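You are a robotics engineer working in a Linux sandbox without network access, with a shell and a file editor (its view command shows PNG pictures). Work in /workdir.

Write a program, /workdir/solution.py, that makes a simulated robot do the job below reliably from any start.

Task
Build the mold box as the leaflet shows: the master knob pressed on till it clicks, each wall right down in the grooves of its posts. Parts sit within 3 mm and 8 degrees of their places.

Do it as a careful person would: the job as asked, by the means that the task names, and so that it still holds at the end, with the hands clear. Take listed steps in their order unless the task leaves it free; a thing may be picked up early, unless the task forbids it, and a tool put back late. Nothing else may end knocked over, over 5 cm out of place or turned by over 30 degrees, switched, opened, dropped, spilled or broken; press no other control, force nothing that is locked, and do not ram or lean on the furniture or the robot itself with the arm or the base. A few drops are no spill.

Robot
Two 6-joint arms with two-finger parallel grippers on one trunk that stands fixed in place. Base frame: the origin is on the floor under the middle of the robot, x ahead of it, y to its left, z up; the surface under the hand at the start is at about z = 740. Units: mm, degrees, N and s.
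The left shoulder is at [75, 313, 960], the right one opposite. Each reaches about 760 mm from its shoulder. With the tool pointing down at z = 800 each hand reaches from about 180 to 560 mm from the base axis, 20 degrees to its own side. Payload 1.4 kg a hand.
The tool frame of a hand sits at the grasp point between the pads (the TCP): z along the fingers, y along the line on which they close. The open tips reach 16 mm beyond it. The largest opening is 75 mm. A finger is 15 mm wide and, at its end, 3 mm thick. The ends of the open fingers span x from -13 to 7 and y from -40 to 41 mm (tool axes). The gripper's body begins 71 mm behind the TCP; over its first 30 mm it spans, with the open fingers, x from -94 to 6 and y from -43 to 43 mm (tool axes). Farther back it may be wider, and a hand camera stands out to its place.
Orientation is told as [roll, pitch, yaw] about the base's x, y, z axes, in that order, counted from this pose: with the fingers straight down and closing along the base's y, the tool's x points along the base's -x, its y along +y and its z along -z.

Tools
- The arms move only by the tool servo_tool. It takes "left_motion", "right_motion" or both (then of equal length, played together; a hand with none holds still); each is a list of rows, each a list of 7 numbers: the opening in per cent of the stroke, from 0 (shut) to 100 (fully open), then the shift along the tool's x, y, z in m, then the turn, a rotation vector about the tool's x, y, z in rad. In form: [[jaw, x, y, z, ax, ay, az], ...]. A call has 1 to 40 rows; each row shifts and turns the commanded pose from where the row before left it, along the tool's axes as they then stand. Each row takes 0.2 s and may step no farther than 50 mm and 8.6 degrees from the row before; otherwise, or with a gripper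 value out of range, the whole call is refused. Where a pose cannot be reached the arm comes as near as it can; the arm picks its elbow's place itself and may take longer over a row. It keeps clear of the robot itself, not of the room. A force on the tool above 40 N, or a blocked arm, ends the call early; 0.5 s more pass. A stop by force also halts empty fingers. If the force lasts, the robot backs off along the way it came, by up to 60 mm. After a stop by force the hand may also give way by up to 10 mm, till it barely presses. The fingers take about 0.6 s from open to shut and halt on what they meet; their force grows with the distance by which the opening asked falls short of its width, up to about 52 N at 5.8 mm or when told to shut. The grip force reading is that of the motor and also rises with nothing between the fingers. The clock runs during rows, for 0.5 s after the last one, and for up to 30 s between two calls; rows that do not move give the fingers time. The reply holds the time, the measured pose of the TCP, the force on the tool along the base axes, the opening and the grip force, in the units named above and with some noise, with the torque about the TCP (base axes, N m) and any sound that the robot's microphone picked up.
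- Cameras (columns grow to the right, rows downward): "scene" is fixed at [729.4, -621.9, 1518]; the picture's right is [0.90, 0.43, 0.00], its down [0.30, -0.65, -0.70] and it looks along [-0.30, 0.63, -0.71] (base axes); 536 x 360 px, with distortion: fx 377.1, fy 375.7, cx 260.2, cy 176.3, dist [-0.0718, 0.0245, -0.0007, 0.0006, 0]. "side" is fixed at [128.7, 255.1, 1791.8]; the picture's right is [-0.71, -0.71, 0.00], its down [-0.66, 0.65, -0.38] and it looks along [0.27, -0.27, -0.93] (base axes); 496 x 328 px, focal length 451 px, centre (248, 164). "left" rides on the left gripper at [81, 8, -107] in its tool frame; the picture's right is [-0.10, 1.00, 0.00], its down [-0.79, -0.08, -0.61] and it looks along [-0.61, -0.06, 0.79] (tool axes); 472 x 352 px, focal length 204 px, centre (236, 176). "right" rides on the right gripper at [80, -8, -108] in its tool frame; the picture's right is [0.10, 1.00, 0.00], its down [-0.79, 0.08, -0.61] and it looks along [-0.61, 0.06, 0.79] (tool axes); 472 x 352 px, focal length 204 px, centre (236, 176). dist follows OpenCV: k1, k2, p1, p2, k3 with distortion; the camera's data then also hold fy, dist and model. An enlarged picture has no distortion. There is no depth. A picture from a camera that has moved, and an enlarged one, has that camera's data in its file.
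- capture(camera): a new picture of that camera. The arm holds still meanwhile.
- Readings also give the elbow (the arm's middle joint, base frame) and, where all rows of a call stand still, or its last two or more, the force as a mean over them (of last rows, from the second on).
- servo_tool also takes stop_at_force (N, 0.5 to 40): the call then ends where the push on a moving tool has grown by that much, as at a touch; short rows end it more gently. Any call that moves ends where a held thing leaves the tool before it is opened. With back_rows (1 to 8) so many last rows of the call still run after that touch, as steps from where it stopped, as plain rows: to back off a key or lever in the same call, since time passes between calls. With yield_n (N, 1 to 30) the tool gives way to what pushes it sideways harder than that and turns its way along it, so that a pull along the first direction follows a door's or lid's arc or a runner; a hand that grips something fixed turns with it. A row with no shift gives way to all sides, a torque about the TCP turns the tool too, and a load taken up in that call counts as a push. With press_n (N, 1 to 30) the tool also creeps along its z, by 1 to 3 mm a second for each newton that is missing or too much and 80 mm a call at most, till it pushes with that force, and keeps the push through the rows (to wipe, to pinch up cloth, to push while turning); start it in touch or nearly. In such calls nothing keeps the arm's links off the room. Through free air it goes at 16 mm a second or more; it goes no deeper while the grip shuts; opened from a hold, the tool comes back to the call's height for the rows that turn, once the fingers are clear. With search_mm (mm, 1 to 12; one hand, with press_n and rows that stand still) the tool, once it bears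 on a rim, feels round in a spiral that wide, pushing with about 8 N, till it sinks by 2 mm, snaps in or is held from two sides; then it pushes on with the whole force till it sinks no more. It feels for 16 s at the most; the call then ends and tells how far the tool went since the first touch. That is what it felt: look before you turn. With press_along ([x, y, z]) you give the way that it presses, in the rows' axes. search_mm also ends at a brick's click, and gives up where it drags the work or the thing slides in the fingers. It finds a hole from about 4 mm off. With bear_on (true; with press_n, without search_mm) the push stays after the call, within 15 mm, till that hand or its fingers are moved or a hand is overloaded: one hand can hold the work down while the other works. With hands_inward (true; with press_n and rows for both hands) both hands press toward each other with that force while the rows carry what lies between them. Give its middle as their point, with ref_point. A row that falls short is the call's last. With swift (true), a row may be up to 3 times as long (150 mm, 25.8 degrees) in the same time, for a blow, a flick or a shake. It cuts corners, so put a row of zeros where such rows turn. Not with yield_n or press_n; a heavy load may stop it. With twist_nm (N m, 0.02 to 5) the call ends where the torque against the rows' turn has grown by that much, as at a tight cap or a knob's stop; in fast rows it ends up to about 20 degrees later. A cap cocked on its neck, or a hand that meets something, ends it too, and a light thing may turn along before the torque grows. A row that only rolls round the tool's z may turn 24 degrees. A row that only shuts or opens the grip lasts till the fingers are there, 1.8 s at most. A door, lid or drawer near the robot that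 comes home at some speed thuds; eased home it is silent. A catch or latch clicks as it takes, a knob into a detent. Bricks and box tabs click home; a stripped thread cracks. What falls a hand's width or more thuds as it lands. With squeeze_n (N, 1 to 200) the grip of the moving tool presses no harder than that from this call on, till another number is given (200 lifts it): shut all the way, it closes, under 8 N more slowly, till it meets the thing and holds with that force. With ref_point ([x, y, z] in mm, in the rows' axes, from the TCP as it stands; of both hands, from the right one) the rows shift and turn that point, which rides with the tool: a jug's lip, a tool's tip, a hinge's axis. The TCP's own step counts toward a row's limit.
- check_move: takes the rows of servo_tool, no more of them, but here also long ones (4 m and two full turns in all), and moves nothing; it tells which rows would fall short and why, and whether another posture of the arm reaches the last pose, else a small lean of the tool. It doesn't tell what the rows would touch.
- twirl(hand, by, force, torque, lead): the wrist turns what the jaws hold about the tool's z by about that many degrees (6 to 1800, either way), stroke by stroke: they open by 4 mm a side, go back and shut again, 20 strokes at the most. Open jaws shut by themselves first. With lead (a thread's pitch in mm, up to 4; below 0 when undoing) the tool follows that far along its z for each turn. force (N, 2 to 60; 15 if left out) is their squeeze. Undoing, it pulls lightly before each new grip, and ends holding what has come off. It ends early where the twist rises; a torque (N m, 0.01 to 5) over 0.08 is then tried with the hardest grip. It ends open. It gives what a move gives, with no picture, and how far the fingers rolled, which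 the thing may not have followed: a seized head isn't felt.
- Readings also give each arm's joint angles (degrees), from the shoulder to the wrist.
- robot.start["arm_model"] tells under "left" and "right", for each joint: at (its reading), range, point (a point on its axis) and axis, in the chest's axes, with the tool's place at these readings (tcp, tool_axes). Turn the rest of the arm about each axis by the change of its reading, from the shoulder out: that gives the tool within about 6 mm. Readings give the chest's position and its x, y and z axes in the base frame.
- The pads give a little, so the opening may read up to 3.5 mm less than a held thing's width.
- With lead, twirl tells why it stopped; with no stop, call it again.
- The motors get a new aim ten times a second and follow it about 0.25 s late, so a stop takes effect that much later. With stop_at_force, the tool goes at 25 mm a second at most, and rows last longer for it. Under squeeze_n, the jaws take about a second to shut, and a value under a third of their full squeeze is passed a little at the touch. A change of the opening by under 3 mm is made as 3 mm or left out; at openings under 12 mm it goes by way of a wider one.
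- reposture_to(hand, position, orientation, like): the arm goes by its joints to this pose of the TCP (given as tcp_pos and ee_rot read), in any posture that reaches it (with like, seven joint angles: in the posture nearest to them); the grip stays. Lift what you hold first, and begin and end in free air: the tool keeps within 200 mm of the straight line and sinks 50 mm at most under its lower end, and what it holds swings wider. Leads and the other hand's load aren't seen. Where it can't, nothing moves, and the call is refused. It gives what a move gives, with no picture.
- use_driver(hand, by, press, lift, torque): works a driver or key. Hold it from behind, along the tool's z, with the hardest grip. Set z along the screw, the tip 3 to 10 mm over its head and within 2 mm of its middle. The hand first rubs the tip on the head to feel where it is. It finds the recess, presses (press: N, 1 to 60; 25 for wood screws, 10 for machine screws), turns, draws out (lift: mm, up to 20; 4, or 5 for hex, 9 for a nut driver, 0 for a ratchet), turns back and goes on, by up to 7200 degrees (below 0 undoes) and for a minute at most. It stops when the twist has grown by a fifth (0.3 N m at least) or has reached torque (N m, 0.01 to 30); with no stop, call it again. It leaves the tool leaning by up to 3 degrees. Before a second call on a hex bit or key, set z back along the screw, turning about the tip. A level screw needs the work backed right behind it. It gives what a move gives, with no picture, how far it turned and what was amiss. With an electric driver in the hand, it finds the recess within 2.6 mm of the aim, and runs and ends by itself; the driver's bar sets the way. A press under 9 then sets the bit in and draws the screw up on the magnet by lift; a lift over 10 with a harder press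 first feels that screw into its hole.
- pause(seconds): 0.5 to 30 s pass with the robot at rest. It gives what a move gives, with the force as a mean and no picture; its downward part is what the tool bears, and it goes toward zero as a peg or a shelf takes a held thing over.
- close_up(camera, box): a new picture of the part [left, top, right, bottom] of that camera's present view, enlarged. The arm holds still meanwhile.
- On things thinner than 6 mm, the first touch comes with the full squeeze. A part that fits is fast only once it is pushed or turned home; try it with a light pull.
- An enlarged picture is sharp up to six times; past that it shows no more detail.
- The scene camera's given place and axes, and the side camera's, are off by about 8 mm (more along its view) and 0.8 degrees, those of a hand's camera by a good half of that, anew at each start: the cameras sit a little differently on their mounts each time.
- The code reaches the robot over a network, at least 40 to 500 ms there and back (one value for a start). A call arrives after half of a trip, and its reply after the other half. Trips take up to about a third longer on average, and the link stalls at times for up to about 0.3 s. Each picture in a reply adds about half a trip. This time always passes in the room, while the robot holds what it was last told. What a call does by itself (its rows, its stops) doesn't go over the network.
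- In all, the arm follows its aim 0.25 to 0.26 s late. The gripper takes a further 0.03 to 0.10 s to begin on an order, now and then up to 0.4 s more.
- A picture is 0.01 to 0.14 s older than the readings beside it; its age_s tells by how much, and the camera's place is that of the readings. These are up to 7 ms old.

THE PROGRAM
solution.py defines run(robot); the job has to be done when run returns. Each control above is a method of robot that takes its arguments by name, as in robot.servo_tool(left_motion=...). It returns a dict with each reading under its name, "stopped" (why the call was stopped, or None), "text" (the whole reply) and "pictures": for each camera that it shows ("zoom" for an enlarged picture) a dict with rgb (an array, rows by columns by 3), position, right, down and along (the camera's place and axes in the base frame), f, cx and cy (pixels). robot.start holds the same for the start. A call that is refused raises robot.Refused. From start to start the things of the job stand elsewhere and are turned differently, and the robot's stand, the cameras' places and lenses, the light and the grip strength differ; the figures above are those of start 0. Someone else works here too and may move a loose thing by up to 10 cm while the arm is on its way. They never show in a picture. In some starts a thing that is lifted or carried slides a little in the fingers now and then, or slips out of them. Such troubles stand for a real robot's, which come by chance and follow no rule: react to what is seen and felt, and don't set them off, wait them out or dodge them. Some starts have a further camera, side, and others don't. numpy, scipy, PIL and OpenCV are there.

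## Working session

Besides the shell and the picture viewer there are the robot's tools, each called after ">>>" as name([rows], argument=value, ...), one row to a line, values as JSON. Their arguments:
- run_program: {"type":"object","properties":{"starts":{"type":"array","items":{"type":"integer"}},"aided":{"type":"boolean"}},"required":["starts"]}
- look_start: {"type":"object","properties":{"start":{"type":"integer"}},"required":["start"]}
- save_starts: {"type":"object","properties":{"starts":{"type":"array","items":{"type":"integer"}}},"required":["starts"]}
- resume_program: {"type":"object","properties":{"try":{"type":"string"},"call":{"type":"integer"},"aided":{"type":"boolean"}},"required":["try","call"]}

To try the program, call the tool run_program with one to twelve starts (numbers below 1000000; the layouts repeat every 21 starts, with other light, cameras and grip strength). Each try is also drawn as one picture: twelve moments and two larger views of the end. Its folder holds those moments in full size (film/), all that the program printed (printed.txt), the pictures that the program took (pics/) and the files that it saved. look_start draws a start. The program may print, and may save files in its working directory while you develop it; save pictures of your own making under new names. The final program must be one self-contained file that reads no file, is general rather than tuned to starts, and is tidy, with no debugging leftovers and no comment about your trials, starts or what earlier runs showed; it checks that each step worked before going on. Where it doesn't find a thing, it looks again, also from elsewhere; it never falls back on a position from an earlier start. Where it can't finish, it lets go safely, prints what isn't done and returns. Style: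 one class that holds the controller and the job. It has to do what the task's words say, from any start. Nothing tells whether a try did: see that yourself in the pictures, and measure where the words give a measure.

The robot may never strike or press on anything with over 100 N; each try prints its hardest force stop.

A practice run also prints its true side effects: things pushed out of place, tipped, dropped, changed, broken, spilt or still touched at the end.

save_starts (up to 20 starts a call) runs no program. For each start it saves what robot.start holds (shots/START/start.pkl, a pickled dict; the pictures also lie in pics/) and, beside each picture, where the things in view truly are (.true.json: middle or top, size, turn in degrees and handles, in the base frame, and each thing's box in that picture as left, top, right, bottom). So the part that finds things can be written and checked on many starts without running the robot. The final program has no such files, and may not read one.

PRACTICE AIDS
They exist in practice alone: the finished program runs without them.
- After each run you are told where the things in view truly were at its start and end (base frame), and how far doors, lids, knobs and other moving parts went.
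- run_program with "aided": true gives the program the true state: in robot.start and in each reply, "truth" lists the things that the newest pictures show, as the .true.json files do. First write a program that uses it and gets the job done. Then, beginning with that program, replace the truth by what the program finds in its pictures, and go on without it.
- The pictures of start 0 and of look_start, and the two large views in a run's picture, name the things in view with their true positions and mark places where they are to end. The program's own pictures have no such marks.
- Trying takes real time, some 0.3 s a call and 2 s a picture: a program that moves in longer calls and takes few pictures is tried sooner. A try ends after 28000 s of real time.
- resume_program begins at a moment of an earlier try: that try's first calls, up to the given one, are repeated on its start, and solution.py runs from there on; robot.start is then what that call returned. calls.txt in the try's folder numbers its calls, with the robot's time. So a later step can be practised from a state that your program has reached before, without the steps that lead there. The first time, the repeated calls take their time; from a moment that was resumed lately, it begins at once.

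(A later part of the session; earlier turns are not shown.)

```bash
cd /workdir; cat src/a_geom.py src/b_arm.py src/c_vision.py
```

```text
from collections import Counter, namedtuple
from dataclasses import dataclass
from itertools import product
from types import SimpleNamespace

import cv2
import numpy as np
from scipy.optimize import linear_sum_assignment
from scipy.spatial import ConvexHull
from scipy.spatial.transform import Rotation

# ---------------------------------------------------------------------------
# Rigid motions. A pose is a 4 x 4 matrix; lengths are in mm.
# ---------------------------------------------------------------------------

UP = np.array([0.0, 0.0, 1.0])
TOOL_DOWN = np.diag([-1.0, 1.0, -1.0])


def rotation(vector):
    return cv2.Rodrigues(np.asarray(vector, float))[0]


def rotation_vector(matrix):
    return Rotation.from_matrix(matrix).as_rotvec()


def pose_of(position=(0, 0, 0), matrix=None):
    pose = np.eye(4)
    pose[:3, 3] = position
    if matrix is not None:
        pose[:3, :3] = matrix
    return pose


def upright(position, yaw=0.0):
    return pose_of(position, rotation(UP * np.radians(yaw)))


def inverse(pose):
    return pose_of(-pose[:3, :3].T @ pose[:3, 3], pose[:3, :3].T)


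def apply(pose, points):
    return np.asarray(points, float) @ pose[:3, :3].T + pose[:3, 3]


def shifted(pose, shift):
    return pose_of(pose[:3, 3] + shift, pose[:3, :3])


def nudged(pose, step):
    """The pose shifted by step[:3] and turned about its own origin by step[3:]."""
    return pose_of(pose[:3, 3] + step[:3], rotation(step[3:]) @ pose[:3, :3])


def difference(pose, origin):
    """The step that nudges origin into pose."""
    turn = rotation_vector(pose[:3, :3] @ origin[:3, :3].T)
    return np.r_[pose[:3, 3] - origin[:3, 3], turn]


def gap(pose, other):
    """How far two poses are apart, in mm and in degrees."""
    step = difference(pose, other)
    return np.linalg.norm(step[:3]), np.degrees(np.linalg.norm(step[3:]))


def yaw_of(pose):
    return np.degrees(np.arctan2(pose[1, 0], pose[0, 0]))


def lean_of(pose):
    return np.degrees(np.arccos(np.clip(pose[2, 2], -1, 1)))


def wrapped(angle, period=360.0):
    return (angle + period / 2) % period - period / 2


def tool_axes(yaw, tilt):
    """Fingers down, turned by yaw, and with their tips swung forward by tilt."""
    return rotation(UP * np.radians(yaw)) @ rotation([0, -np.radians(tilt), 0]) @ TOOL_DOWN


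# ---------------------------------------------------------------------------
# Shapes. An edge is its two ends and the normals of its two faces; a solid is
# a convex body given by its planes.
# ---------------------------------------------------------------------------

Shape = namedtuple("Shape", "edges solids")
PLANES = 14


def solid(points):
    planes = np.unique(np.round(ConvexHull(points).equations, 4), axis=0)
    return np.vstack([planes, np.tile([0, 0, 0, -1e3], (PLANES - len(planes), 1))])[None]


def rectangle(x0, x1, y0, y1):
    return np.array([[x0, y0], [x1, y0], [x1, y1], [x0, y1]], float)


def square(half):
    return rectangle(-half, half, -half, half)


def circle(radius, count):
    angles = (np.arange(count) + 0.5) * 2 * np.pi / count
    return radius * np.c_[np.cos(angles), np.sin(angles)]


def ring(outline, z):
    return np.c_[outline, np.full(len(outline), float(z))]


def loft_edges(rings):
    """The edges of a body skinned over rings that run anticlockwise, bottom first."""
    rings = np.array(rings)
    ahead = np.roll(rings, -1, axis=1)
    sides = np.cross(ahead[:-1] - rings[:-1], rings[1:] - rings[:-1])
    sides /= np.linalg.norm(sides, axis=2, keepdims=True)
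    cap = np.broadcast_to(UP, sides[:1].shape)
    faces = np.concatenate([-cap, sides, cap])
    level = np.stack([rings, ahead, faces[:-1], faces[1:]], axis=2)
    rising = np.stack([rings[:-1], rings[1:], sides, np.roll(sides, 1, axis=1)], axis=2)
    return np.concatenate([level.reshape(-1, 4, 3), rising.reshape(-1, 4, 3)])


def loft(*rings):
    return Shape(loft_edges(rings), solid(np.vstack(rings)))


def box(x0, x1, y0, y1, z0, z1):
    outline = rectangle(x0, x1, y0, y1)
    return loft(ring(outline, z0), ring(outline, z1))


def lathe(*profile):
    """A round body from (radius, z) pairs, bottom first."""
    edges = loft_edges([ring(circle(radius, 32), z) for radius, z in profile])
    core = [ring(circle(radius - 0.1, 12), z) for radius, z in (profile[0], profile[-1])]
    return Shape(edges, solid(np.vstack(core)))


def joined(shapes):
    shapes = list(shapes)
    return Shape(np.concatenate([np.zeros((0, 4, 3))] + [s.edges for s in shapes]),
                 np.concatenate([np.zeros((0, PLANES, 4))] + [s.solids for s in shapes]))


def placed(shape, pose):
    edges = shape.edges @ pose[:3, :3].T
    edges[:, :2] += pose[:3, 3]
    normals = shape.solids[..., :3] @ pose[:3, :3].T
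    offsets = shape.solids[..., 3] - normals @ pose[:3, 3]
    return Shape(edges, np.concatenate([normals, offsets[..., None]], axis=2))


def hidden(points, eye, solids):
    """Which of the points lie in or behind one of the solids, seen from eye."""
    covered = np.zeros(len(points), bool)
    for planes in solids:
        start = planes[:, :3] @ eye + planes[:, 3] + 0.05
        rate = (points - eye) @ planes[:, :3].T + 1e-12
        crossing = -start / rate
        enters = np.where(rate < 0, crossing, 0).max(axis=1)
        leaves = np.where(rate > 0, crossing, 1).min(axis=1)
        covered |= np.maximum(enters, 0) < np.minimum(leaves, 1)
    return covered


def clearances(points, solids):
    """For each point, a lower bound on its distance from the nearest of the solids."""
    heights = solids[..., :3] @ points.T + solids[..., 3:]
    return heights.max(axis=1).min(axis=0)


NOTHING = joined([])

# ---------------------------------------------------------------------------
# An arm. Its six angles turn about z, y, y, y, x and z of its root, and are
# zero with the upper arm upright and the fingers straight down.
# ---------------------------------------------------------------------------

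JOINT_AXES = np.eye(3)[[2, 1, 1, 1, 0, 2]]
JOINT_POINTS = np.array([[0, 0, 0], [20, 0, 0], [20, 0, 264], [265, 0, 324],
                         [265, 0, 250], [265, 0, 250]], float)
TOOL_AT_ZERO = pose_of((221, 0, 83.7), TOOL_DOWN)
WRIST_IN_TOOL = apply(inverse(TOOL_AT_ZERO), JOINT_POINTS[5])
JOINT_LIMITS = np.radians([[-140, -87, -68, -177, -87, -117], [140, 117, 84, -3, 87, 117]])
STRAIGHT_ELBOW, EASY_STRETCH = np.radians([-76.2, -50.0])
LINK_WEIGHTS = np.array([12.0, 10.0, 13.0])


def forward(root, angles):
    """The tool's pose, and a point on each joint's axis with its direction."""
    pose, points, axes = root, [], []
    for point, axis, angle in zip(JOINT_POINTS, JOINT_AXES, angles):
        points.append(apply(pose, point))
        axes.append(pose[:3, :3] @ axis)
        turn = rotation(axis * angle)
        pose = pose @ pose_of(point - turn @ point, turn)
    return pose @ TOOL_AT_ZERO, np.array(points), np.array(axes)


def backward(root, poses):
    """The angles for each of the tool poses; out of reach, the arm is stretched."""
    local = inverse(root) @ poses
    wrist = local[..., :3, :3] @ WRIST_IN_TOOL + local[..., :3, 3]
    swing = np.arctan2(wrist[..., 1], wrist[..., 0])
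    cos, sin = np.cos(swing)[..., None], np.sin(swing)[..., None]
    x, y, z = np.moveaxis(local[..., :3, :3] @ TOOL_DOWN, -2, 0)
    x, y = cos * x + sin * y, cos * y - sin * x
    pitch = np.arctan2(x[..., 2], z[..., 2])
    roll = np.arcsin(np.clip(-y[..., 2], -1, 1))
    spin = np.arctan2(y[..., 0], y[..., 1])
    upper, fore, drop = np.diff(JOINT_POINTS[1:5], axis=0)
    out = np.hypot(wrist[..., 0], wrist[..., 1]) - JOINT_POINTS[1, 0] - drop[2] * np.sin(pitch)
    high = wrist[..., 2] - drop[2] * np.cos(pitch)
    a, b = np.linalg.norm(upper), np.linalg.norm(fore)
    bend = np.arccos(np.clip((out ** 2 + high ** 2 - a * a - b * b) / (2 * a * b), -1, 1))
    shoulder = np.arctan2(out, high) - np.arctan2(b * np.sin(bend), a + b * np.cos(bend))
    elbow = bend - np.arctan2(fore[0], fore[2])
    return np.stack([swing, shoulder, elbow, pitch - shoulder - elbow, roll, spin], axis=-1)


def leeway(angles):
    """How far, in degrees, the joints are from the nearest of their limits."""
    return np.degrees(np.minimum(angles - JOINT_LIMITS[0], JOINT_LIMITS[1] - angles).min(axis=-1))


def limited(angles, stretch=JOINT_LIMITS[0, 2]):
    """The angles within their limits; an arm that may stretch no farther points the same way."""
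    excess = max(stretch - angles[2], 0)
    return np.clip(angles + excess * np.array([0, -0.49, 1, -0.51, 0, 0]), *JOINT_LIMITS)


def line(root, start, end, mm, degrees):
    """Tool poses along a straight line, at most so far apart; closer where the arm is stretched."""
    elbows = np.maximum(backward(root, np.array([start, end]))[:, 2], JOINT_LIMITS[0, 2])
    gentle = np.ptp(18.0 ** 2 / np.degrees(elbows - STRAIGHT_ELBOW))
    count = int(max(gentle, *(gap(end, start) / np.array([mm, degrees])))) + 1
    step = difference(end, start)
    return [nudged(start, step * share) for share in np.linspace(0, 1, count + 1)[1:]]


def gravity_torques(root, angles):
    """Roughly what the links' weight puts on each joint, in N m."""
    tool, points, axes = forward(root, angles)
    middles = (points[1:4] + np.array([points[2], points[3], tool[:3, 3]])) / 2
    torques = np.cross(middles[None] - points[:, None], -UP) * LINK_WEIGHTS[:, None] / 1000
    carried = np.arange(3) >= np.minimum(np.arange(6) - 1, 2)[:, None]
    return np.einsum("jl,jlk,jk->j", carried, torques, axes)

# ---------------------------------------------------------------------------
# Pictures: colours, projecting, and fitting a shape's edges to them.
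# ---------------------------------------------------------------------------

View = namedtuple("View", "tones pose f centre")
Fit = namedtuple("Fit", "pose information support count")


def camera_pose(picture):
    axes = np.c_[picture["right"], picture["down"], picture["along"]]
    return pose_of(picture["position"], Rotation.from_matrix(axes).as_matrix())


def view_of(picture, pose, grey):
    """A picture with its camera's pose, smoothed and scaled so that grey reads 100."""
    tones = cv2.GaussianBlur(picture["rgb"].astype(np.float32), (0, 0), 0.7)
    centre = np.array([picture["cx"], picture["cy"]]) - 0.5
    return View(tones * np.float32(100 / grey), pose, picture["f"], centre)


def tint_of(view, colour):
    """From 0 to 1, how well each pixel has the colour."""
    red, green, blue = np.moveaxis(view.tones / (view.tones.sum(2, keepdims=True) + 30), 2, 0)
    if colour == "blue":
        level = (blue - red - 0.08) / 0.16
    elif colour == "red":
        level = (red - green - 0.17) / 0.12
    elif colour == "wood":
        level = np.minimum((green - blue - 0.03) / 0.06, (0.27 - red + green) / 0.06)
    elif colour == "green":
        level = (green - red - 0.01) / 0.04
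    elif colour == "white":
        level = (view.tones.min(axis=2) - 125) / 50
    else:
        level = (110 - view.tones.mean(axis=2)) / 90
    return np.clip(level, 0, 1)


def project(view, points):
    local = apply(inverse(view.pose), points)
    return view.f * local[..., :2] / np.maximum(local[..., 2:], 1e-3) + view.centre


def in_frame(view, pixels, border=0.0):
    size = np.array(view.tones.shape[1::-1]) - 1
    return ((pixels >= border) & (pixels <= size - border)).all(axis=-1)


def sample(image, pixels):
    flat = pixels.reshape(len(pixels), -1, 2).astype(np.float32)
    values = [cv2.remap(image, flat[first:first + 30000], None, cv2.INTER_LINEAR,
                        borderMode=cv2.BORDER_REPLICATE) for first in range(0, len(flat), 30000)]
    return np.concatenate(values).reshape(pixels.shape[:-1] + image.shape[2:])


def edge_points(view, shape, screens, spacing=5.0):
    """Points on the visible creases and outlines of a shape.

    Returns the points, their pixels, the edges' normals in the picture (on an
    outline they point away from the shape) and which points are on an outline.
    """
    eye = view.pose[:3, 3]
    first, last, one, two = shape.edges.transpose(1, 0, 2)
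    front_one, front_two = (np.sum(face * (eye - first), axis=1) > 0 for face in (one, two))
    outline = front_one != front_two
    crease = front_one & front_two & (np.sum(one * two, axis=1) < 0.5)
    ahead = np.minimum((first - eye) @ view.pose[:3, 2], (last - eye) @ view.pose[:3, 2]) > 15
    run = project(view, last) - project(view, first)
    length = np.linalg.norm(run, axis=1)
    counts = np.clip(np.round(length / spacing), 1, 120).astype(int)
    counts *= (outline | crease) & ahead & (length > 0.7)
    edge = np.repeat(np.arange(len(counts)), counts)
    share = (np.arange(len(edge)) - (np.cumsum(counts) - counts)[edge] + 0.5) / counts[edge]
    points = first[edge] + share[:, None] * (last - first)[edge]
    pixels = project(view, points)
    keep = in_frame(view, pixels, 4)
    keep[keep] = ~hidden(points[keep], eye, np.concatenate([shape.solids, screens.solids]))
    edge, points, pixels = edge[keep], points[keep], pixels[keep]
    normals = run[edge][:, ::-1] * [1, -1] / length[edge, None]
    outward = project(view, points + 0.1 * (one + two)[edge]) - pixels
    normals *= np.where(np.sum(outward * normals, axis=1) < 0, -1, 1)[:, None]
    return points, pixels, normals, outline[edge]


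def edge_offsets(image, pixels, normals, span):
    """For each pixel, how far along its normal the likeliest edge lies, and how clear it is.

    In an image of tones any step in colour is an edge; in a tint, only a fall.
    """
    steps = np.arange(-np.ceil(span) - 2, np.ceil(span) + 2.1, 0.5)
    tangents = normals[:, ::-1] * [1, -1]
    line = pixels[:, None] + steps[:, None] * normals[:, None]
    profile = sum(sample(image, line + side * tangents[:, None]) for side in range(-2, 3)) / 5
    if image.ndim == 3:
        slope = np.linalg.norm(profile[:, 2:] - profile[:, :-2], axis=2)
        contrast = slope[:, 1:-1] / (profile[:, 2:-2].mean(axis=2) + 30)
    else:
        slope = np.maximum(profile[:, :-2] - profile[:, 2:], 0)
        contrast = slope[:, 1:-1] / 2
    before, here, after = slope[:, :-2], slope[:, 1:-1], slope[:, 2:]
    peak = (here >= before) & (here > after) & (contrast > 0.03)
    places = steps[2:-2]
    merit = peak * np.sqrt(np.minimum(contrast, 0.4)) * np.exp(-(places / span) ** 2)
    rows, best = np.arange(len(pixels)), merit.argmax(axis=1)
    a, b, c = before[rows, best], here[rows, best], after[rows, best]
    offsets = places[best] + 0.25 * (a - c) / np.minimum(a - 2 * b + c, -1e-6)
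    clear = np.where(merit[rows, best] > 0, np.minimum(contrast[rows, best] / 0.1, 1), 0)
    return np.where(clear > 0, offsets, span), clear


def edge_rates(view, points, normals, origin):
    """How fast each edge point moves along its normal, in pixels, as its shape is nudged."""
    local = apply(inverse(view.pose), points)
    depth = local[:, 2:]
    along = -np.sum(normals * local[:, :2], axis=1, keepdims=True) / depth
    rates = (np.c_[normals, along] * view.f / depth) @ view.pose[:3, :3].T
    return np.c_[rates, np.cross(points - origin, rates)]


def fit_shape(views, shape, pose, belief, screens=NOTHING, spans=(5, 3, 2, 1.5), colour=None):
    """The pose at which the shape's edges lie on those in the views.

    belief is the expected pose with its information matrix, screens are things
    that may stand in front of the shape, and spans are how many pixels each
    round searches. With a colour, only the outline of that tint is fitted.
    """
    images = [tint_of(view, colour) if colour else view.tones for view in views]
    fit = Fit(pose, np.zeros((6, 6)), 0.0, 0)
    for span in spans:
        found = []
        for view, image in zip(views, images):
            points, pixels, normals, outline = edge_points(view, placed(shape, pose), screens)
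            used = outline | (colour is None)
            if used.any():
                found.append((edge_rates(view, points[used], normals[used], pose[:3, 3]),
                              *edge_offsets(image, pixels[used], normals[used], span)))
        if not found:
            return Fit(pose, np.zeros((6, 6)), 0.0, 0)
        rates, offsets, clear = map(np.concatenate, zip(*found))
        pull, step = belief[1] @ difference(belief[0], pose), np.zeros(6)
        for scale in span * np.array([1.0, 0.7, 0.5, 0.35, 0.3, 0.3]):
            misses = offsets - rates @ step
            weights = clear / (1 + (misses / scale) ** 2) ** 2 / max(1.0, span / 2) ** 2
            information = (rates.T * weights) @ rates
            step = np.linalg.solve(information + belief[1], rates.T @ (weights * offsets) + pull)
        pose = nudged(pose, step)
        agree = (np.abs(offsets - rates @ step) < max(1.0, span / 2)) & (clear > 0)
        fit = Fit(pose, information, agree.mean(), len(agree))
    return fit


def believed(pose, mm, degrees):
    """A belief that something lies at pose, give or take so much along and about each axis."""
    sigma = np.r_[np.broadcast_to(mm, 3), np.radians(np.broadcast_to(degrees, 3))]
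    return pose, np.diag(sigma ** -2.0)


def slide_to_match(view, shape, pose, colour, reach, screens=NOTHING):
    """The shift across the view, of up to reach pixels, that lays a shape's outline on a tint's."""
    points, pixels, normals, outline = edge_points(view, placed(shape, pose), screens)
    if outline.sum() < 5:
        return np.zeros(3)
    stride = max(1.0, reach / 15)
    every = max(1, outline.sum() // 80)
    pixels, normals = pixels[outline][::every], normals[outline][::every]
    soft = cv2.GaussianBlur(tint_of(view, colour), (0, 0), stride)
    steps = np.arange(-reach, reach + 0.1, stride)
    shifts = np.stack(np.meshgrid(steps, steps), axis=-1).reshape(-1, 2)
    grid, across = pixels[:, None] + shifts, 1.5 * stride * normals[:, None]
    score = (sample(soft, grid - across) - sample(soft, grid + across)).mean(axis=0)
    best = np.argmax(score * (1 - 0.15 * np.sum(shifts ** 2, axis=1) / reach ** 2))
    depth = (points.mean(axis=0) - view.pose[:3, 3]) @ view.pose[:3, 2]
    return view.pose[:3, :2] @ shifts[best] * depth / view.f


def merit_of(fit):
    return (fit.support - 0.5) * fit.count


def best_fit(view, kind, guesses, mm, degrees, screens, reach):
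    """The best fit of a thing from any of the guesses, each up to reach pixels off."""
    rough = []
    for guess, shape in product(guesses, kind.outlines):
        belief = believed(guess, mm, degrees)
        pose = shifted(guess, slide_to_match(view, shape, guess, kind.colour, reach, screens))
        rough.append((fit_shape([view], shape, pose, belief, screens, (12, 8, 5, 3), kind.colour),
                      belief))
    least = max(fit.support for fit, _ in rough) - 0.2
    return max((fit_shape([view], kind.shape, fit.pose, belief, screens, (4, 3, 2, 1.5))
                for fit, belief in rough if fit.support >= least), key=merit_of)


def sweep(view, tint, kind, places, rests, screens):
    """The likeliest pose of a thing, on one of the places and in one of the rests, with its score."""
    soft = cv2.blur(tint, (7, 7))
    best = (0.0, None)
    for rest in rests:
        core, rim = (apply(rest, points) for points in kind.probes)
        pixels = project(view, places + core.mean(axis=0))
        likely = places[in_frame(view, pixels) & (sample(soft, pixels) > 0.2)]
        likely = likely[~hidden(likely + core.mean(axis=0), view.pose[:3, 3], screens.solids)]
        if len(likely):
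            inner, outer = project(view, likely[:, None] + core), project(view, likely[:, None] + rim)
            score = ((sample(tint, inner) * in_frame(view, inner)).mean(axis=1)
                     - sample(tint, outer).mean(axis=1))
            if score.max() > best[0]:
                best = (score.max(), shifted(rest, likely[score.argmax()]))
    return best


def blank(view, tint, points):
    """Clears the tint where the body that the points span is seen."""
    if (apply(inverse(view.pose), points)[:, 2] > 10).all():
        cv2.fillConvexPoly(tint, cv2.convexHull(np.int32(np.round(project(view, points)))), 0)


def shown_share(view, kind, pose, screens, slack=0.0):
    """How much of a thing's colour shows within slack mm of where it should; None if out of sight."""
    points = apply(pose, kind.probes[0])
    pixels = project(view, points)
    open_to_view = (in_frame(view, pixels) & ((points - view.pose[:3, 3]) @ view.pose[:3, 2] > 20)
                    & ~hidden(points, view.pose[:3, 3], screens.solids))
    if open_to_view.mean() < 0.5:
        return None
    size = 2 * int(slack * view.f / gap(view.pose, pose)[0]) + 1
    tint = cv2.dilate(tint_of(view, kind.colour), np.ones((size, size), np.uint8))
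    return sample(tint, pixels[open_to_view]).mean()


def table_grid(step, far):
    x, y = np.meshgrid(np.arange(240, far, step), np.arange(-620, 620, step))
    return np.c_[x.ravel(), y.ravel(), np.full(x.size, TABLE)]


def by_notches(view, pose, screens):
    """A post's pose, turned so that its grooves lie where its top is notched; None if unsure."""
    marks = np.array([[(x, y + dy, POST_HEIGHT) for x in (8, 9, 10) for dy in (-0.8, 0, 0.8)]
                      for y in (0, -6, 6)])
    turns = [pose @ upright((0, 0, 0), turn) for turn in (0, 90, 180, 270)]
    eye, contrasts = view.pose[:3, 3], []
    if apply(inverse(pose), eye)[2] < POST_HEIGHT + 0.15 * gap(view.pose, pose)[0]:
        return None
    for turned in turns:
        points = apply(turned, marks)
        pixels = project(view, points)
        notch, *flanks = sample(view.tones, pixels).mean(axis=1)
        contrast = min(np.linalg.norm(notch - flank) / np.linalg.norm(flank) for flank in flanks)
        seen = in_frame(view, pixels).all() and not hidden(points[:, 4], eye, screens.solids).any()
        contrasts.append(min(contrast, 0.3) if seen else 0.15)
    pairs = contrasts + np.roll(contrasts, -1)
    log("notches", np.array(contrasts), level=1)  # DBG
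    return turns[pairs.argmax()] if np.diff(np.sort(pairs))[-1] > 0.1 else None
```

```bash
cd /workdir; cat src/d_models.py src/e_control.py
```

```text
# ---------------------------------------------------------------------------
# The things of the job and the hand. A thing's origin is the middle of its
# foot; the plate's is the middle of its top.
# ---------------------------------------------------------------------------

TABLE = 740.0
PLATE_HEIGHT = 11.8
PEG_X, PEG_Y, PEG_HEIGHT, PIN_HEIGHT = 40.0, 52.0, 16.5, 10.5
POST_HEIGHT = 50.0
SLOT_FLOOR, HOLDER_HEIGHT = 4.0, 16.0


@dataclass(eq=False)
class Kind:
    name: str
    shape: Shape
    colour: str
    low: np.ndarray
    high: np.ndarray
    outlines: list
    probes: tuple


def kind_of(name, shape, colour, size, bottom=0.0, lit_part=None, probes=None):
    """A kind of thing.

    In the shade its colour may show on the lit part alone. The probes are
    points that have its colour, and points around it that do not.
    """
    half = np.array(size) / 2
    middle = UP * (bottom + half[2])
    if probes is None:
        grid = np.array(list(product((-1, -0.5, 0, 0.5, 1), repeat=3)))
        core = middle + 0.6 * half * np.array(list(product((-1, 0, 1), repeat=3)))
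        probes = (core[clearances(core, shape.solids) < 0],
                  middle + grid[(np.abs(grid) == 1).sum(axis=1) >= 2] * (1.05 * half + 8))
    return Kind(name, shape, colour, middle - half, middle + half,
                [shape, lit_part] if lit_part else [shape], probes)


def plate_shape():
    peg = loft(ring(square(3.5), 0), ring(square(3.5), PEG_HEIGHT - 1.8),
               ring(square(2.3), PEG_HEIGHT))
    pin = lathe((3.7, 0), (3.7, PIN_HEIGHT - 1.5), (2.6, PIN_HEIGHT))
    tabs = [box(-12, 12, y, y + 22, 1.2 - PLATE_HEIGHT, 5 - PLATE_HEIGHT) for y in (74, -96)]
    pegs = [placed(peg, pose_of((x, y, 0))) for x in (PEG_X, -PEG_X) for y in (PEG_Y, -PEG_Y)]
    return joined([box(-62, 62, -74, 74, 1.2 - PLATE_HEIGHT, 0), pin] + tabs + pegs)


def post_shape(half=11.0, groove=2.5, back=6.5):
    """A post has grooves in its +x and +y faces."""
    outline = np.array([[-half, -half], [half, -half], [half, -groove], [back, -groove],
                        [back, groove], [half, groove], [half, half], [groove, half],
                        [groove, back], [-groove, back], [-groove, half], [-half, half]])
    pieces = [(-half, back, -half, back), (-half, half, -half, -groove),
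              (-half, -groove, -half, half), (groove, half, groove, half)]
    return Shape(loft_edges([ring(outline, 0), ring(outline, POST_HEIGHT)]),
                 joined(box(*piece, 0, POST_HEIGHT) for piece in pieces).solids)


def wall_shape(half):
    """A wall tapers towards its lower and its upper edge."""
    full, edge = rectangle(-half, half, -2, 2), rectangle(2 - half, half - 2, -0.9, 0.9)
    return loft(ring(edge, 0), ring(full, 3), ring(full, 47), ring(edge, 50))


def knob_shape():
    """The knob's head has eight flats, the first of them towards +x."""
    corners = np.radians(np.add.outer(np.arange(0, 360, 45), [-17.8, 17.8]).ravel())
    outline = 21.05 * np.c_[np.cos(corners), np.sin(corners)]
    head = Shape(loft_edges([ring(outline, 11.1), ring(outline, 24.8)]),
                 lathe((20.1, 11.1), (20.1, 24.8)).solids)
    rings = [ring(circle(20.5 * np.cos(angle), 32), 26.1 + 4 * np.sin(angle))
             for angle in np.radians([0, 15, 30, 45, 60, 72, 84])]
    dome = Shape(loft_edges(rings)[32:], solid(np.vstack([ring(circle(19.5, 12), 26.1), 30.1 * UP])))
    return joined([lathe((11.05, 0), (11.05, 11.1)), head, dome])


def leaflet_kind(half=210.0, depth=96.5, ridge=38.0, top=265.0):
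    """The leaflet faces -x and leans back; it is known by its foot."""
    shape = loft(ring(rectangle(-depth, depth, -half, half), 0),
                 ring(rectangle(ridge, ridge + 1, -half, half), top))
    along = np.linspace(12 - half, half - 12, 9)
    face = [(z * (depth + ridge) / top - depth, y, z) for y in along for z in (12, 30)]
    table = [(-depth - 15, y, 0) for y in along]
    table += [(x - depth, y, 0) for x in (5, 15, 25, 35) for y in (half + 30, -half - 30)]
    return kind_of("leaflet", shape, "white", (2 * depth, 2 * half, top),
                   probes=(np.array(face), np.array(table)))


PLATE = kind_of("plate", plate_shape(), "white", (124, 148, PLATE_HEIGHT), -PLATE_HEIGHT,
                lit_part=box(-62, 62, -74, 74, -0.2, 0))
LEAFLET = leaflet_kind()
HOLDER = kind_of("holder", box(-56, 56, -82, 82, 0, HOLDER_HEIGHT), "wood",
                 (112, 164, HOLDER_HEIGHT))
KNOB = kind_of("knob", knob_shape(), "red", (41, 41, 30))
POST = kind_of("post", post_shape(), "blue", (22, 22, POST_HEIGHT))
LONG_WALL = kind_of("long wall", wall_shape(45), "green", (90, 4, 50))
SHORT_WALL = kind_of("short wall", wall_shape(33), "green", (66, 4, 50))
WALLS = (LONG_WALL, SHORT_WALL)
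COUNTS = {LEAFLET: 1, HOLDER: 1, KNOB: 1, POST: 4, LONG_WALL: 2, SHORT_WALL: 2}
SEARCH_YAWS = {HOLDER: range(0, 180, 15), POST: range(0, 360, 15), KNOB: range(0, 45, 15)}
SLOTS = ((-66, LONG_WALL), (-22, SHORT_WALL), (22, LONG_WALL), (66, SHORT_WALL))

# The places on the plate, in the order of building: the poses that will do, and how high
# over the plate a part's foot first meets what it goes onto or into.
Site = namedtuple("Site", "kind poses entry")


def site(kind, x, y, yaws, entry):
    return Site(kind, np.array([upright((x, y, 0), yaw) for yaw in yaws]), entry)


STEPS = (
    [site(KNOB, 0, 0, range(0, 360, 30), PIN_HEIGHT - 1.5)],
    [site(POST, PEG_X, -PEG_Y, [90], PEG_HEIGHT), site(POST, PEG_X, PEG_Y, [180], PEG_HEIGHT)],
    [site(POST, -PEG_X, -PEG_Y, [0], PEG_HEIGHT), site(POST, -PEG_X, PEG_Y, [270], PEG_HEIGHT)],
    [site(LONG_WALL, PEG_X, 0, [90, 270], POST_HEIGHT)],
    [site(LONG_WALL, -PEG_X, 0, [90, 270], POST_HEIGHT)],
    [site(SHORT_WALL, 0, y, [0, 180], POST_HEIGHT) for y in (PEG_Y, -PEG_Y)],
)

# A grasp is the tool's pose on a part, the part's width there, and what speaks against it.
Grasps = namedtuple("Grasps", "poses widths drawbacks")


def grasps_of(width, yaws, spots, tilts=range(-20, 66, 5)):
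    """Each spot is the TCP's distance back from the part's middle, its height and a drawback."""
    rows = [(upright((0, 0, 0), yaw) @ pose_of((-back, 0, z), tool_axes(0, tilt)), width, drawback)
            for yaw, (back, z, drawback), tilt in product(yaws, spots, tilts)]
    return Grasps(*map(np.array, zip(*rows)))


POST_SPOTS = ((0, 38, 0.0), (7, 44, 1.0), (10, 50, 3.0), (16, 50, 14.0))
WALL_SPOTS = ((0, 38, 0.0), (10, 38, 0.3), (-10, 38, 0.5), (20, 40, 1.0), (0, 46, 2.0), (12, 47, 2.5))
GRASPS = {
    KNOB: grasps_of(40.5, range(0, 360, 15), ((2, 23, 0.0), (8, 26, 1.0)), range(10, 56, 5)),
    POST: grasps_of(22.0, range(0, 360, 90), POST_SPOTS),
    LONG_WALL: grasps_of(4.0, (0, 180), WALL_SPOTS),
    SHORT_WALL: grasps_of(4.0, (0, 180), WALL_SPOTS),
}

# A wall has play: where the hand reaches no other way, it may be tipped a little in its slot, or
# as it enters its grooves. Each way to tip it comes with a drawback.
LEANS = [(pose_of(matrix=rotation([np.radians(angle), 0, 0])), drawback) for angle, drawback in
         ((0, 0), (3, 4), (-3, 4), (6, 7), (-6, 7), (9, 11), (-9, 11))]
TIPPED_DEPTH = 12.0
FINGERTIP = 16.0


def squared(hold, kind):
    """A part's pose in the tool, set square and midway between the pads."""
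    across = hold[1, :3] * [1, 1, 0] if kind is KNOB else np.round(hold[1, :3])
    turn = Rotation.align_vectors([[0, 1, 0]], [hold[:3, :3] @ across])[0].as_matrix()
    hold = pose_of(matrix=turn) @ hold
    return shifted(hold, [0, -apply(hold, (kind.low + kind.high) / 2)[1], 0])


def believed_held(pose, tool, kind):
    """A belief in a held part's pose, which the pads fix in three ways out of six."""
    rates = np.eye(6)
    rates[:3, 3:] = np.cross(np.eye(3), tool[:3, 3] - pose[:3, 3]).T
    rates = np.kron(np.eye(2), tool[:3, :3].T) @ rates
    degrees = 3.0 if kind is KNOB else (1.0, 4.0, 1.0)
    return pose, rates.T @ believed(pose, (3.0, 0.7, 3.0), degrees)[1] @ rates


FULL_OPENING = 75.0
FINGER_RINGS = ((-68, -94, 4.0, 27.0), (-45, -60.8, 3.07, 19.6), (-6.7, -24.2, 0.08, 4.75),
                (16, -6.6, 0.0, 1.87))


def finger_rings(opening, side):
    """A finger's cross-sections from its root to its tip, in the tool's frame."""
    return [ring(rectangle(back, 7, *sorted(side * (opening / 2 + np.array([inner, outer])))), z)
            for z, back, inner, outer in FINGER_RINGS]


def hand_shape(opening):
    """The gripper; only the fingers' ends are known well enough to have edges."""
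    fingers = [finger_rings(opening, side) for side in (1, -1)]
    edges = np.concatenate([loft_edges(rings[1:]) for rings in fingers])
    pieces = [loft(*rings[at:at + 2]) for rings in fingers for at in range(3)]
    return Shape(edges[edges[:, :2, 2].max(axis=1) > -40],
                 joined(pieces + [box(-94, 9, -50, 50, -170, -62)]).solids)


HAND = kind_of("hand", joined([box(-94, 9, -62, 62, -240, -62), box(-60, 9, -45, 45, -62, 16),
                               box(9, 102, -28, 28, -135, -92)]), "dark", (204, 124, 256), -240,
               probes=())
BEAM = kind_of("beam", box(-150, 185, -435, 435, -170, -85), "dark", (335, 870, 85), -170, probes=())
LINK = kind_of("link", box(-55, 55, -55, 55, -40, 300), "dark", (110, 110, 340), -40, probes=())


def lattice(low, high, step):
    """Points on the faces of a box."""
    axes = [np.linspace(a, b, int(np.ceil((b - a) / step)) + 1) for a, b in zip(low, high)]
    points = np.array(list(product(*axes)))
    return points[((points == low) | (points == high)).any(axis=1)]


def hand_points(opening):
    """Points over the fingers, and over the rest of the hand with its camera."""
    fingers = []
    for side in (1, -1):
        rings = np.array(finger_rings(opening, side))
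        for first, last, count in zip(rings[:-1], rings[1:], (2, 5, 5)):
            for section in np.linspace(first, last, count + 1)[1:]:
                across = int(np.ptp(section[:, 0]) / 10) + 2
                fingers += [np.linspace(section[0], section[1], across),
                            np.linspace(section[3], section[2], across)]
    body = [lattice((-94, -62, -105), (9, 62, -68), 22), lattice((-85, -42, -210), (0, 42, -125), 45),
            lattice((62, -28, -135), (102, 28, -92), 22), lattice((15, -8, -125), (60, 8, -100), 25)]
    return np.vstack(fingers), np.vstack(body)


# ---------------------------------------------------------------------------
# The controller and the job.
# ---------------------------------------------------------------------------

# An arm's errors: six joint offsets, six sags per N m, and a nudge of its camera about the TCP.
ERROR_MEAN = np.r_[np.zeros(6), np.radians([0, 0, 0.2, 0.1, 0.3, 0]), np.zeros(6)]
ERROR_SPREAD = np.r_[np.radians([2.5] * 6 + [0.01, 0.1, 0.1, 0.2, 0.3, 0.1]), [0.7] * 3,
                     np.radians([0.5] * 3)]
MODEL_SPREAD = np.r_[[0.3] * 3, np.radians([0.08] * 3)]
BACKLASH = np.radians(0.1)
DEAD_BAND = np.radians([0.2, 0.45, 0.55, 0.5, 0.27, 0.3])
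STIFFNESS = np.array([80.0, 80.0, 80.0, 10.0, 10.0, 10.0])
USUAL_TORQUES = np.array([0, 9.0, 5.0, 0.5, 0, 0])

ROW_DECIMALS = 4
PATIENCE, SETBACK_WEAR = 40, 3
SEATED, FLUSH = 2.0, 2.5
STAND_OFF = 50.0
PICK_SPARE, RELEASE_SPARE = 18.0, 12.0
REGRASP_COST = 3.0


@dataclass(eq=False)
class Thing:
    kind: Kind
    pose: np.ndarray
    on: object


# Where a held part goes next, how it is tipped there, and what each grasp costs from there on.
Goal = namedtuple("Goal", "seat lean costs")


class Setback(Exception):
    """A step did not work."""


class MoldBox:
    """Builds the mold box with two soft arms, by what their hand cameras see."""

    def __init__(self, robot):
        self.robot, self.reply = robot, robot.start
        self.arms = [self.new_arm("right", -1), self.new_arm("left", 1)]
        self.plate = None
        self.things = [Thing(BEAM, pose_of(robot.start["chest position"]), None)]
        self.sightings = []
        self.misses = []
        self.unchecked = []
        self.snapped = False
        self.inspected = False

    def new_arm(self, name, side):
        start = self.robot.start
        chest = pose_of(start["chest position"], np.array(start["chest axes"]).T)
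        x, y, _ = start["arm_model"][name]["point"][0]
        picture = start["pictures"][name]
        arm = SimpleNamespace(name=name, side=side, root=upright(apply(chest, (x, y, 0))),
                              errors=ERROR_MEAN.copy(), lead=np.zeros(6), jaw=FULL_OPENING,
                              held=None, hold=None, grasp=None, site=None, lean=np.eye(4),
                              learnt=False, astray=False)
        arm.aim = self.reading(arm)
        arm.mount = inverse(arm.aim) @ camera_pose(picture)
        arm.grey = np.full(3, 100.0)
        arm.frame = view_of(picture, arm.mount, arm.grey)
        return arm

    # -- Where a hand is ----------------------------------------------------

    def reading(self, arm):
        """The tool's pose as the motors tell it."""
        turn = Rotation.from_euler("xyz", self.reply[arm.name + "_ee_rot"], degrees=True)
        return pose_of(self.reply[arm.name + "_tcp_pos"], turn.as_matrix() @ TOOL_DOWN)

    def opening(self, arm):
        return self.reply[arm.name + "_gripper_width"]

    def joint_errors(self, arm, angles):
        return arm.errors[:6] + arm.errors[6:12] * gravity_torques(arm.root, angles)

    def tool(self, arm, reading=None):
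        """The tool's true pose at a reading, by default the latest."""
        angles = backward(arm.root, self.reading(arm) if reading is None else reading)
        return forward(arm.root, angles + self.joint_errors(arm, angles))[0]

    def angles_for(self, arm, pose):
        """The motors' angles that put the tool at a true pose."""
        true = backward(arm.root, pose)
        return true - self.joint_errors(arm, true - arm.errors[:6])

    def reading_for(self, arm, pose):
        return forward(arm.root, self.angles_for(arm, pose))[0]

    def mount(self, arm):
        """The camera's true pose on the tool."""
        return nudged(np.eye(4), arm.errors[12:]) @ arm.mount

    def calibrate(self):
        """Fits both arms' errors and the plate's place to all sightings of the plate."""
        size = len(ERROR_MEAN)
        for _ in range(3):
            information = np.diag(np.r_[ERROR_SPREAD, ERROR_SPREAD, 100, 100, 1] ** -2.0)
            pull = information @ np.r_[np.concatenate([ERROR_MEAN - arm.errors
                                                       for arm in self.arms]), 0, 0, 0]
            for seen in self.sightings:
                arm = self.arms[seen.arm]
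                tool, points, axes = forward(
                    arm.root, seen.angles + arm.errors[:6] + arm.errors[6:12] * seen.torques)
                plate = tool @ self.mount(arm) @ seen.plate
                miss = difference(self.plate.pose, plate)
                joints = np.c_[np.cross(axes, plate[:3, 3] - points), axes].T
                own = tool[:3, :3].T
                shifts = np.c_[own, np.zeros((3, 3))].T
                turns = np.c_[np.cross(own, plate[:3, 3] - tool[:3, 3]), own].T
                rates = np.zeros((6, len(pull)))
                rates[:, seen.arm * size:][:, :size] = np.c_[joints, joints * seen.torques,
                                                             shifts, turns]
                rates[[0, 1, 5], [-3, -2, -1]] = -1
                weight = np.linalg.inv(seen.noise + np.outer(joints[:, 0], joints[:, 0])
                                       * BACKLASH ** 2)
                information += rates.T @ weight @ rates
                pull += rates.T @ weight @ miss
            step = np.linalg.solve(information, pull)
            for index, arm in enumerate(self.arms):
                arm.errors = arm.errors + step[index * size:][:size]
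            self.plate.pose = nudged(self.plate.pose, np.r_[step[-3:-1], 0, 0, 0, step[-1]])

    # -- Moving -------------------------------------------------------------

    def send(self, arm, aims):
        """Plays a row for each aim, more for a long step; a stretched arm gets time to settle."""
        rows, ends = [], [arm.aim]
        stretched = backward(arm.root, aims[-1])[2] < EASY_STRETCH - 0.04
        for aim in aims + aims[-1:] * 5 * int(stretched):
            for end in line(arm.root, ends[-1], aim, 48.0, 8.0):
                step = inverse(ends[-1]) @ end
                row = np.round(np.r_[step[:3, 3] / 1000, rotation_vector(step[:3, :3])], ROW_DECIMALS)
                rows.append([100 * arm.jaw / FULL_OPENING] + row.tolist())
                ends.append(ends[-1] @ pose_of(1000 * row[:3], rotation(row[3:])))
        for first in range(0, len(rows), 40):
            self.reply = self.robot.servo_tool(**{arm.name + "_motion": rows[first:first + 40]})
            arm.aim = ends[first:first + 41][-1]
            self.snapped |= any(sound in self.reply["text"] for sound in ("snap", "click"))
            log("send", arm.name, len(rows), difference(self.reading(arm), arm.aim)[:3], self.reply[arm.name + "_contact_force"], self.reply["stopped"], level=1)  # DBG
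            if remarks(self.reply): log("remark", remarks(self.reply))  # DBG
            if self.reply["stopped"]:
                arm.aim, arm.astray = self.reading(arm), True
                raise Setback(f"the {arm.name} arm was {self.reply['stopped']}")

    def restate_aim(self, arm):
        """In free air, makes sure of the commanded pose, which a stop leaves in doubt."""
        aim = shifted(self.reading(arm), UP * 8)
        turn = Rotation.from_matrix(aim[:3, :3] @ TOOL_DOWN).as_euler("xyz", degrees=True)
        try:
            self.reply = self.robot.reposture_to(
                hand=arm.name, position=aim[:3, 3].tolist(), orientation=turn.tolist(),
                like=self.reply[arm.name + "_joint angles"])
        except self.robot.Refused:
            log("REFUSED")  # DBG
            return
        arm.aim, arm.astray = aim, False

    def set_jaw(self, arm, opening):
        arm.jaw = float(np.clip(opening, 0, FULL_OPENING))
        self.send(arm, [arm.aim] * 3)

    def obstacles(self, *without):
        """The things that no hand holds, but for those named."""
        without += tuple(arm.held for arm in self.arms)
        return [(thing.kind, self.place_of(thing)) for thing in self.things if thing not in without]

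    def solids(self, *without):
        return joined(placed(kind.shape, pose) for kind, pose in self.obstacles(*without)).solids

    def other(self, arm):
        return self.arms[1 - self.arms.index(arm)]

    def limbs(self, arm, tool):
        """An arm's hand, forearm and upper arm as obstacles, with its tool at a pose."""
        joints = forward(arm.root, backward(arm.root, tool))[1]
        links = [pose_of(first, Rotation.align_vectors([last - first], [UP])[0].as_matrix())
                 for first, last in zip(joints[1:3], joints[2:4])]
        return [(HAND, tool)] + [(LINK, link) for link in links]

    def place_of(self, thing):
        return self.place_of(thing.on) @ thing.pose if thing.on else thing.pose

    def clearance(self, points, poses, obstacles, enough=16.0):
        """For each pose of the points, how near they come to the table or an obstacle."""
        x, y, z = np.float32(np.swapaxes(poses[:, :3], 0, 1)) @ np.float32(ring(points, 1).T)
        nearest = np.minimum(z.min(axis=1) - TABLE, enough)
        for kind, pose in obstacles:
            corners = self.around(kind, pose, enough)
            low, high = corners.min(axis=0), corners.max(axis=0) + UP * PEG_HEIGHT * (kind is PLATE)
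            close = np.nonzero((z < high[2]) & (x > low[0]) & (x < high[0])
                               & (y > low[1]) & (y < high[1]))
            local = apply(inverse(pose), np.c_[x[close], y[close], z[close]])
            np.minimum.at(nearest, close[0], clearances(local, kind.shape.solids))
        return nearest

    def route(self, arm, stops):
        """True poses and aims along a way through the stops, by the joints."""
        angles = np.array([limited(self.angles_for(arm, stop), EASY_STRETCH) for stop in stops])
        path = []
        for first, last in zip(angles[:-1], angles[1:]):
            way = [forward(arm.root, between)[0] for between in np.linspace(first, last, 9)]
            longest = np.max([gap(*pair) for pair in zip(way[1:], way)], axis=0)
            count = int(8 * max(longest / [30.0, 6.0])) + 1
            path += list(np.linspace(first, last, count + 1)[1:])
        aims = [forward(arm.root, between)[0] for between in path]
        return np.array([self.tool(arm, aim) for aim in aims]), aims

    def travel(self, arm, goal):
        """Takes the hand, with what it holds, over everything to a pose in free air."""
        self.park(self.other(arm))
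        self.fly(arm, goal)

    def way(self, arm, goal):
        """The aims of a free way to a pose, or None."""
        if gap(self.tool(arm, forward(arm.root, limited(self.angles_for(arm, goal)))[0]), goal)[0] > 15:
            return None
        start = self.tool(arm, arm.aim)
        points = np.vstack(hand_points(max(arm.jaw, self.opening(arm))))
        if arm.held:
            points = np.vstack([points, apply(arm.hold, lattice(arm.held.kind.low,
                                                                arm.held.kind.high, 12))])
        obstacles = self.obstacles() + self.limbs(self.other(arm), self.tool(self.other(arm)))
        margin = min(15.0, self.clearance(points, np.array([start, goal]), obstacles).min() - 1)
        ready = pose_of((380, 180 * arm.side, 960), tool_axes(0, 15))
        for detour, lift in product(([], [ready]), (0, 25, 50, 90, 140)):
            level = max(start[2, 3], goal[2, 3]) + lift
            high = [shifted(pose, UP * (min(level - pose[2, 3], 40 + lift))) for pose in (start, goal)]
            poses, aims = self.route(arm, [start, high[0], *detour, high[1], goal])
            if self.clearance(points, poses, obstacles).min() >= margin:
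                return aims + aims[-1:]
        return None

    def fly(self, arm, goal):
        if arm.astray:
            self.restate_aim(arm)
        aims = self.way(arm, goal)
        if aims is None:
            raise Setback(f"there is no free way for the {arm.name} hand")
        self.send(arm, aims)

    def park(self, arm):
        aside = pose_of((280, 450 * arm.side, 980), tool_axes(0, 5))
        if gap(self.tool(arm), aside)[0] > 50:
            self.fly(arm, aside)
```

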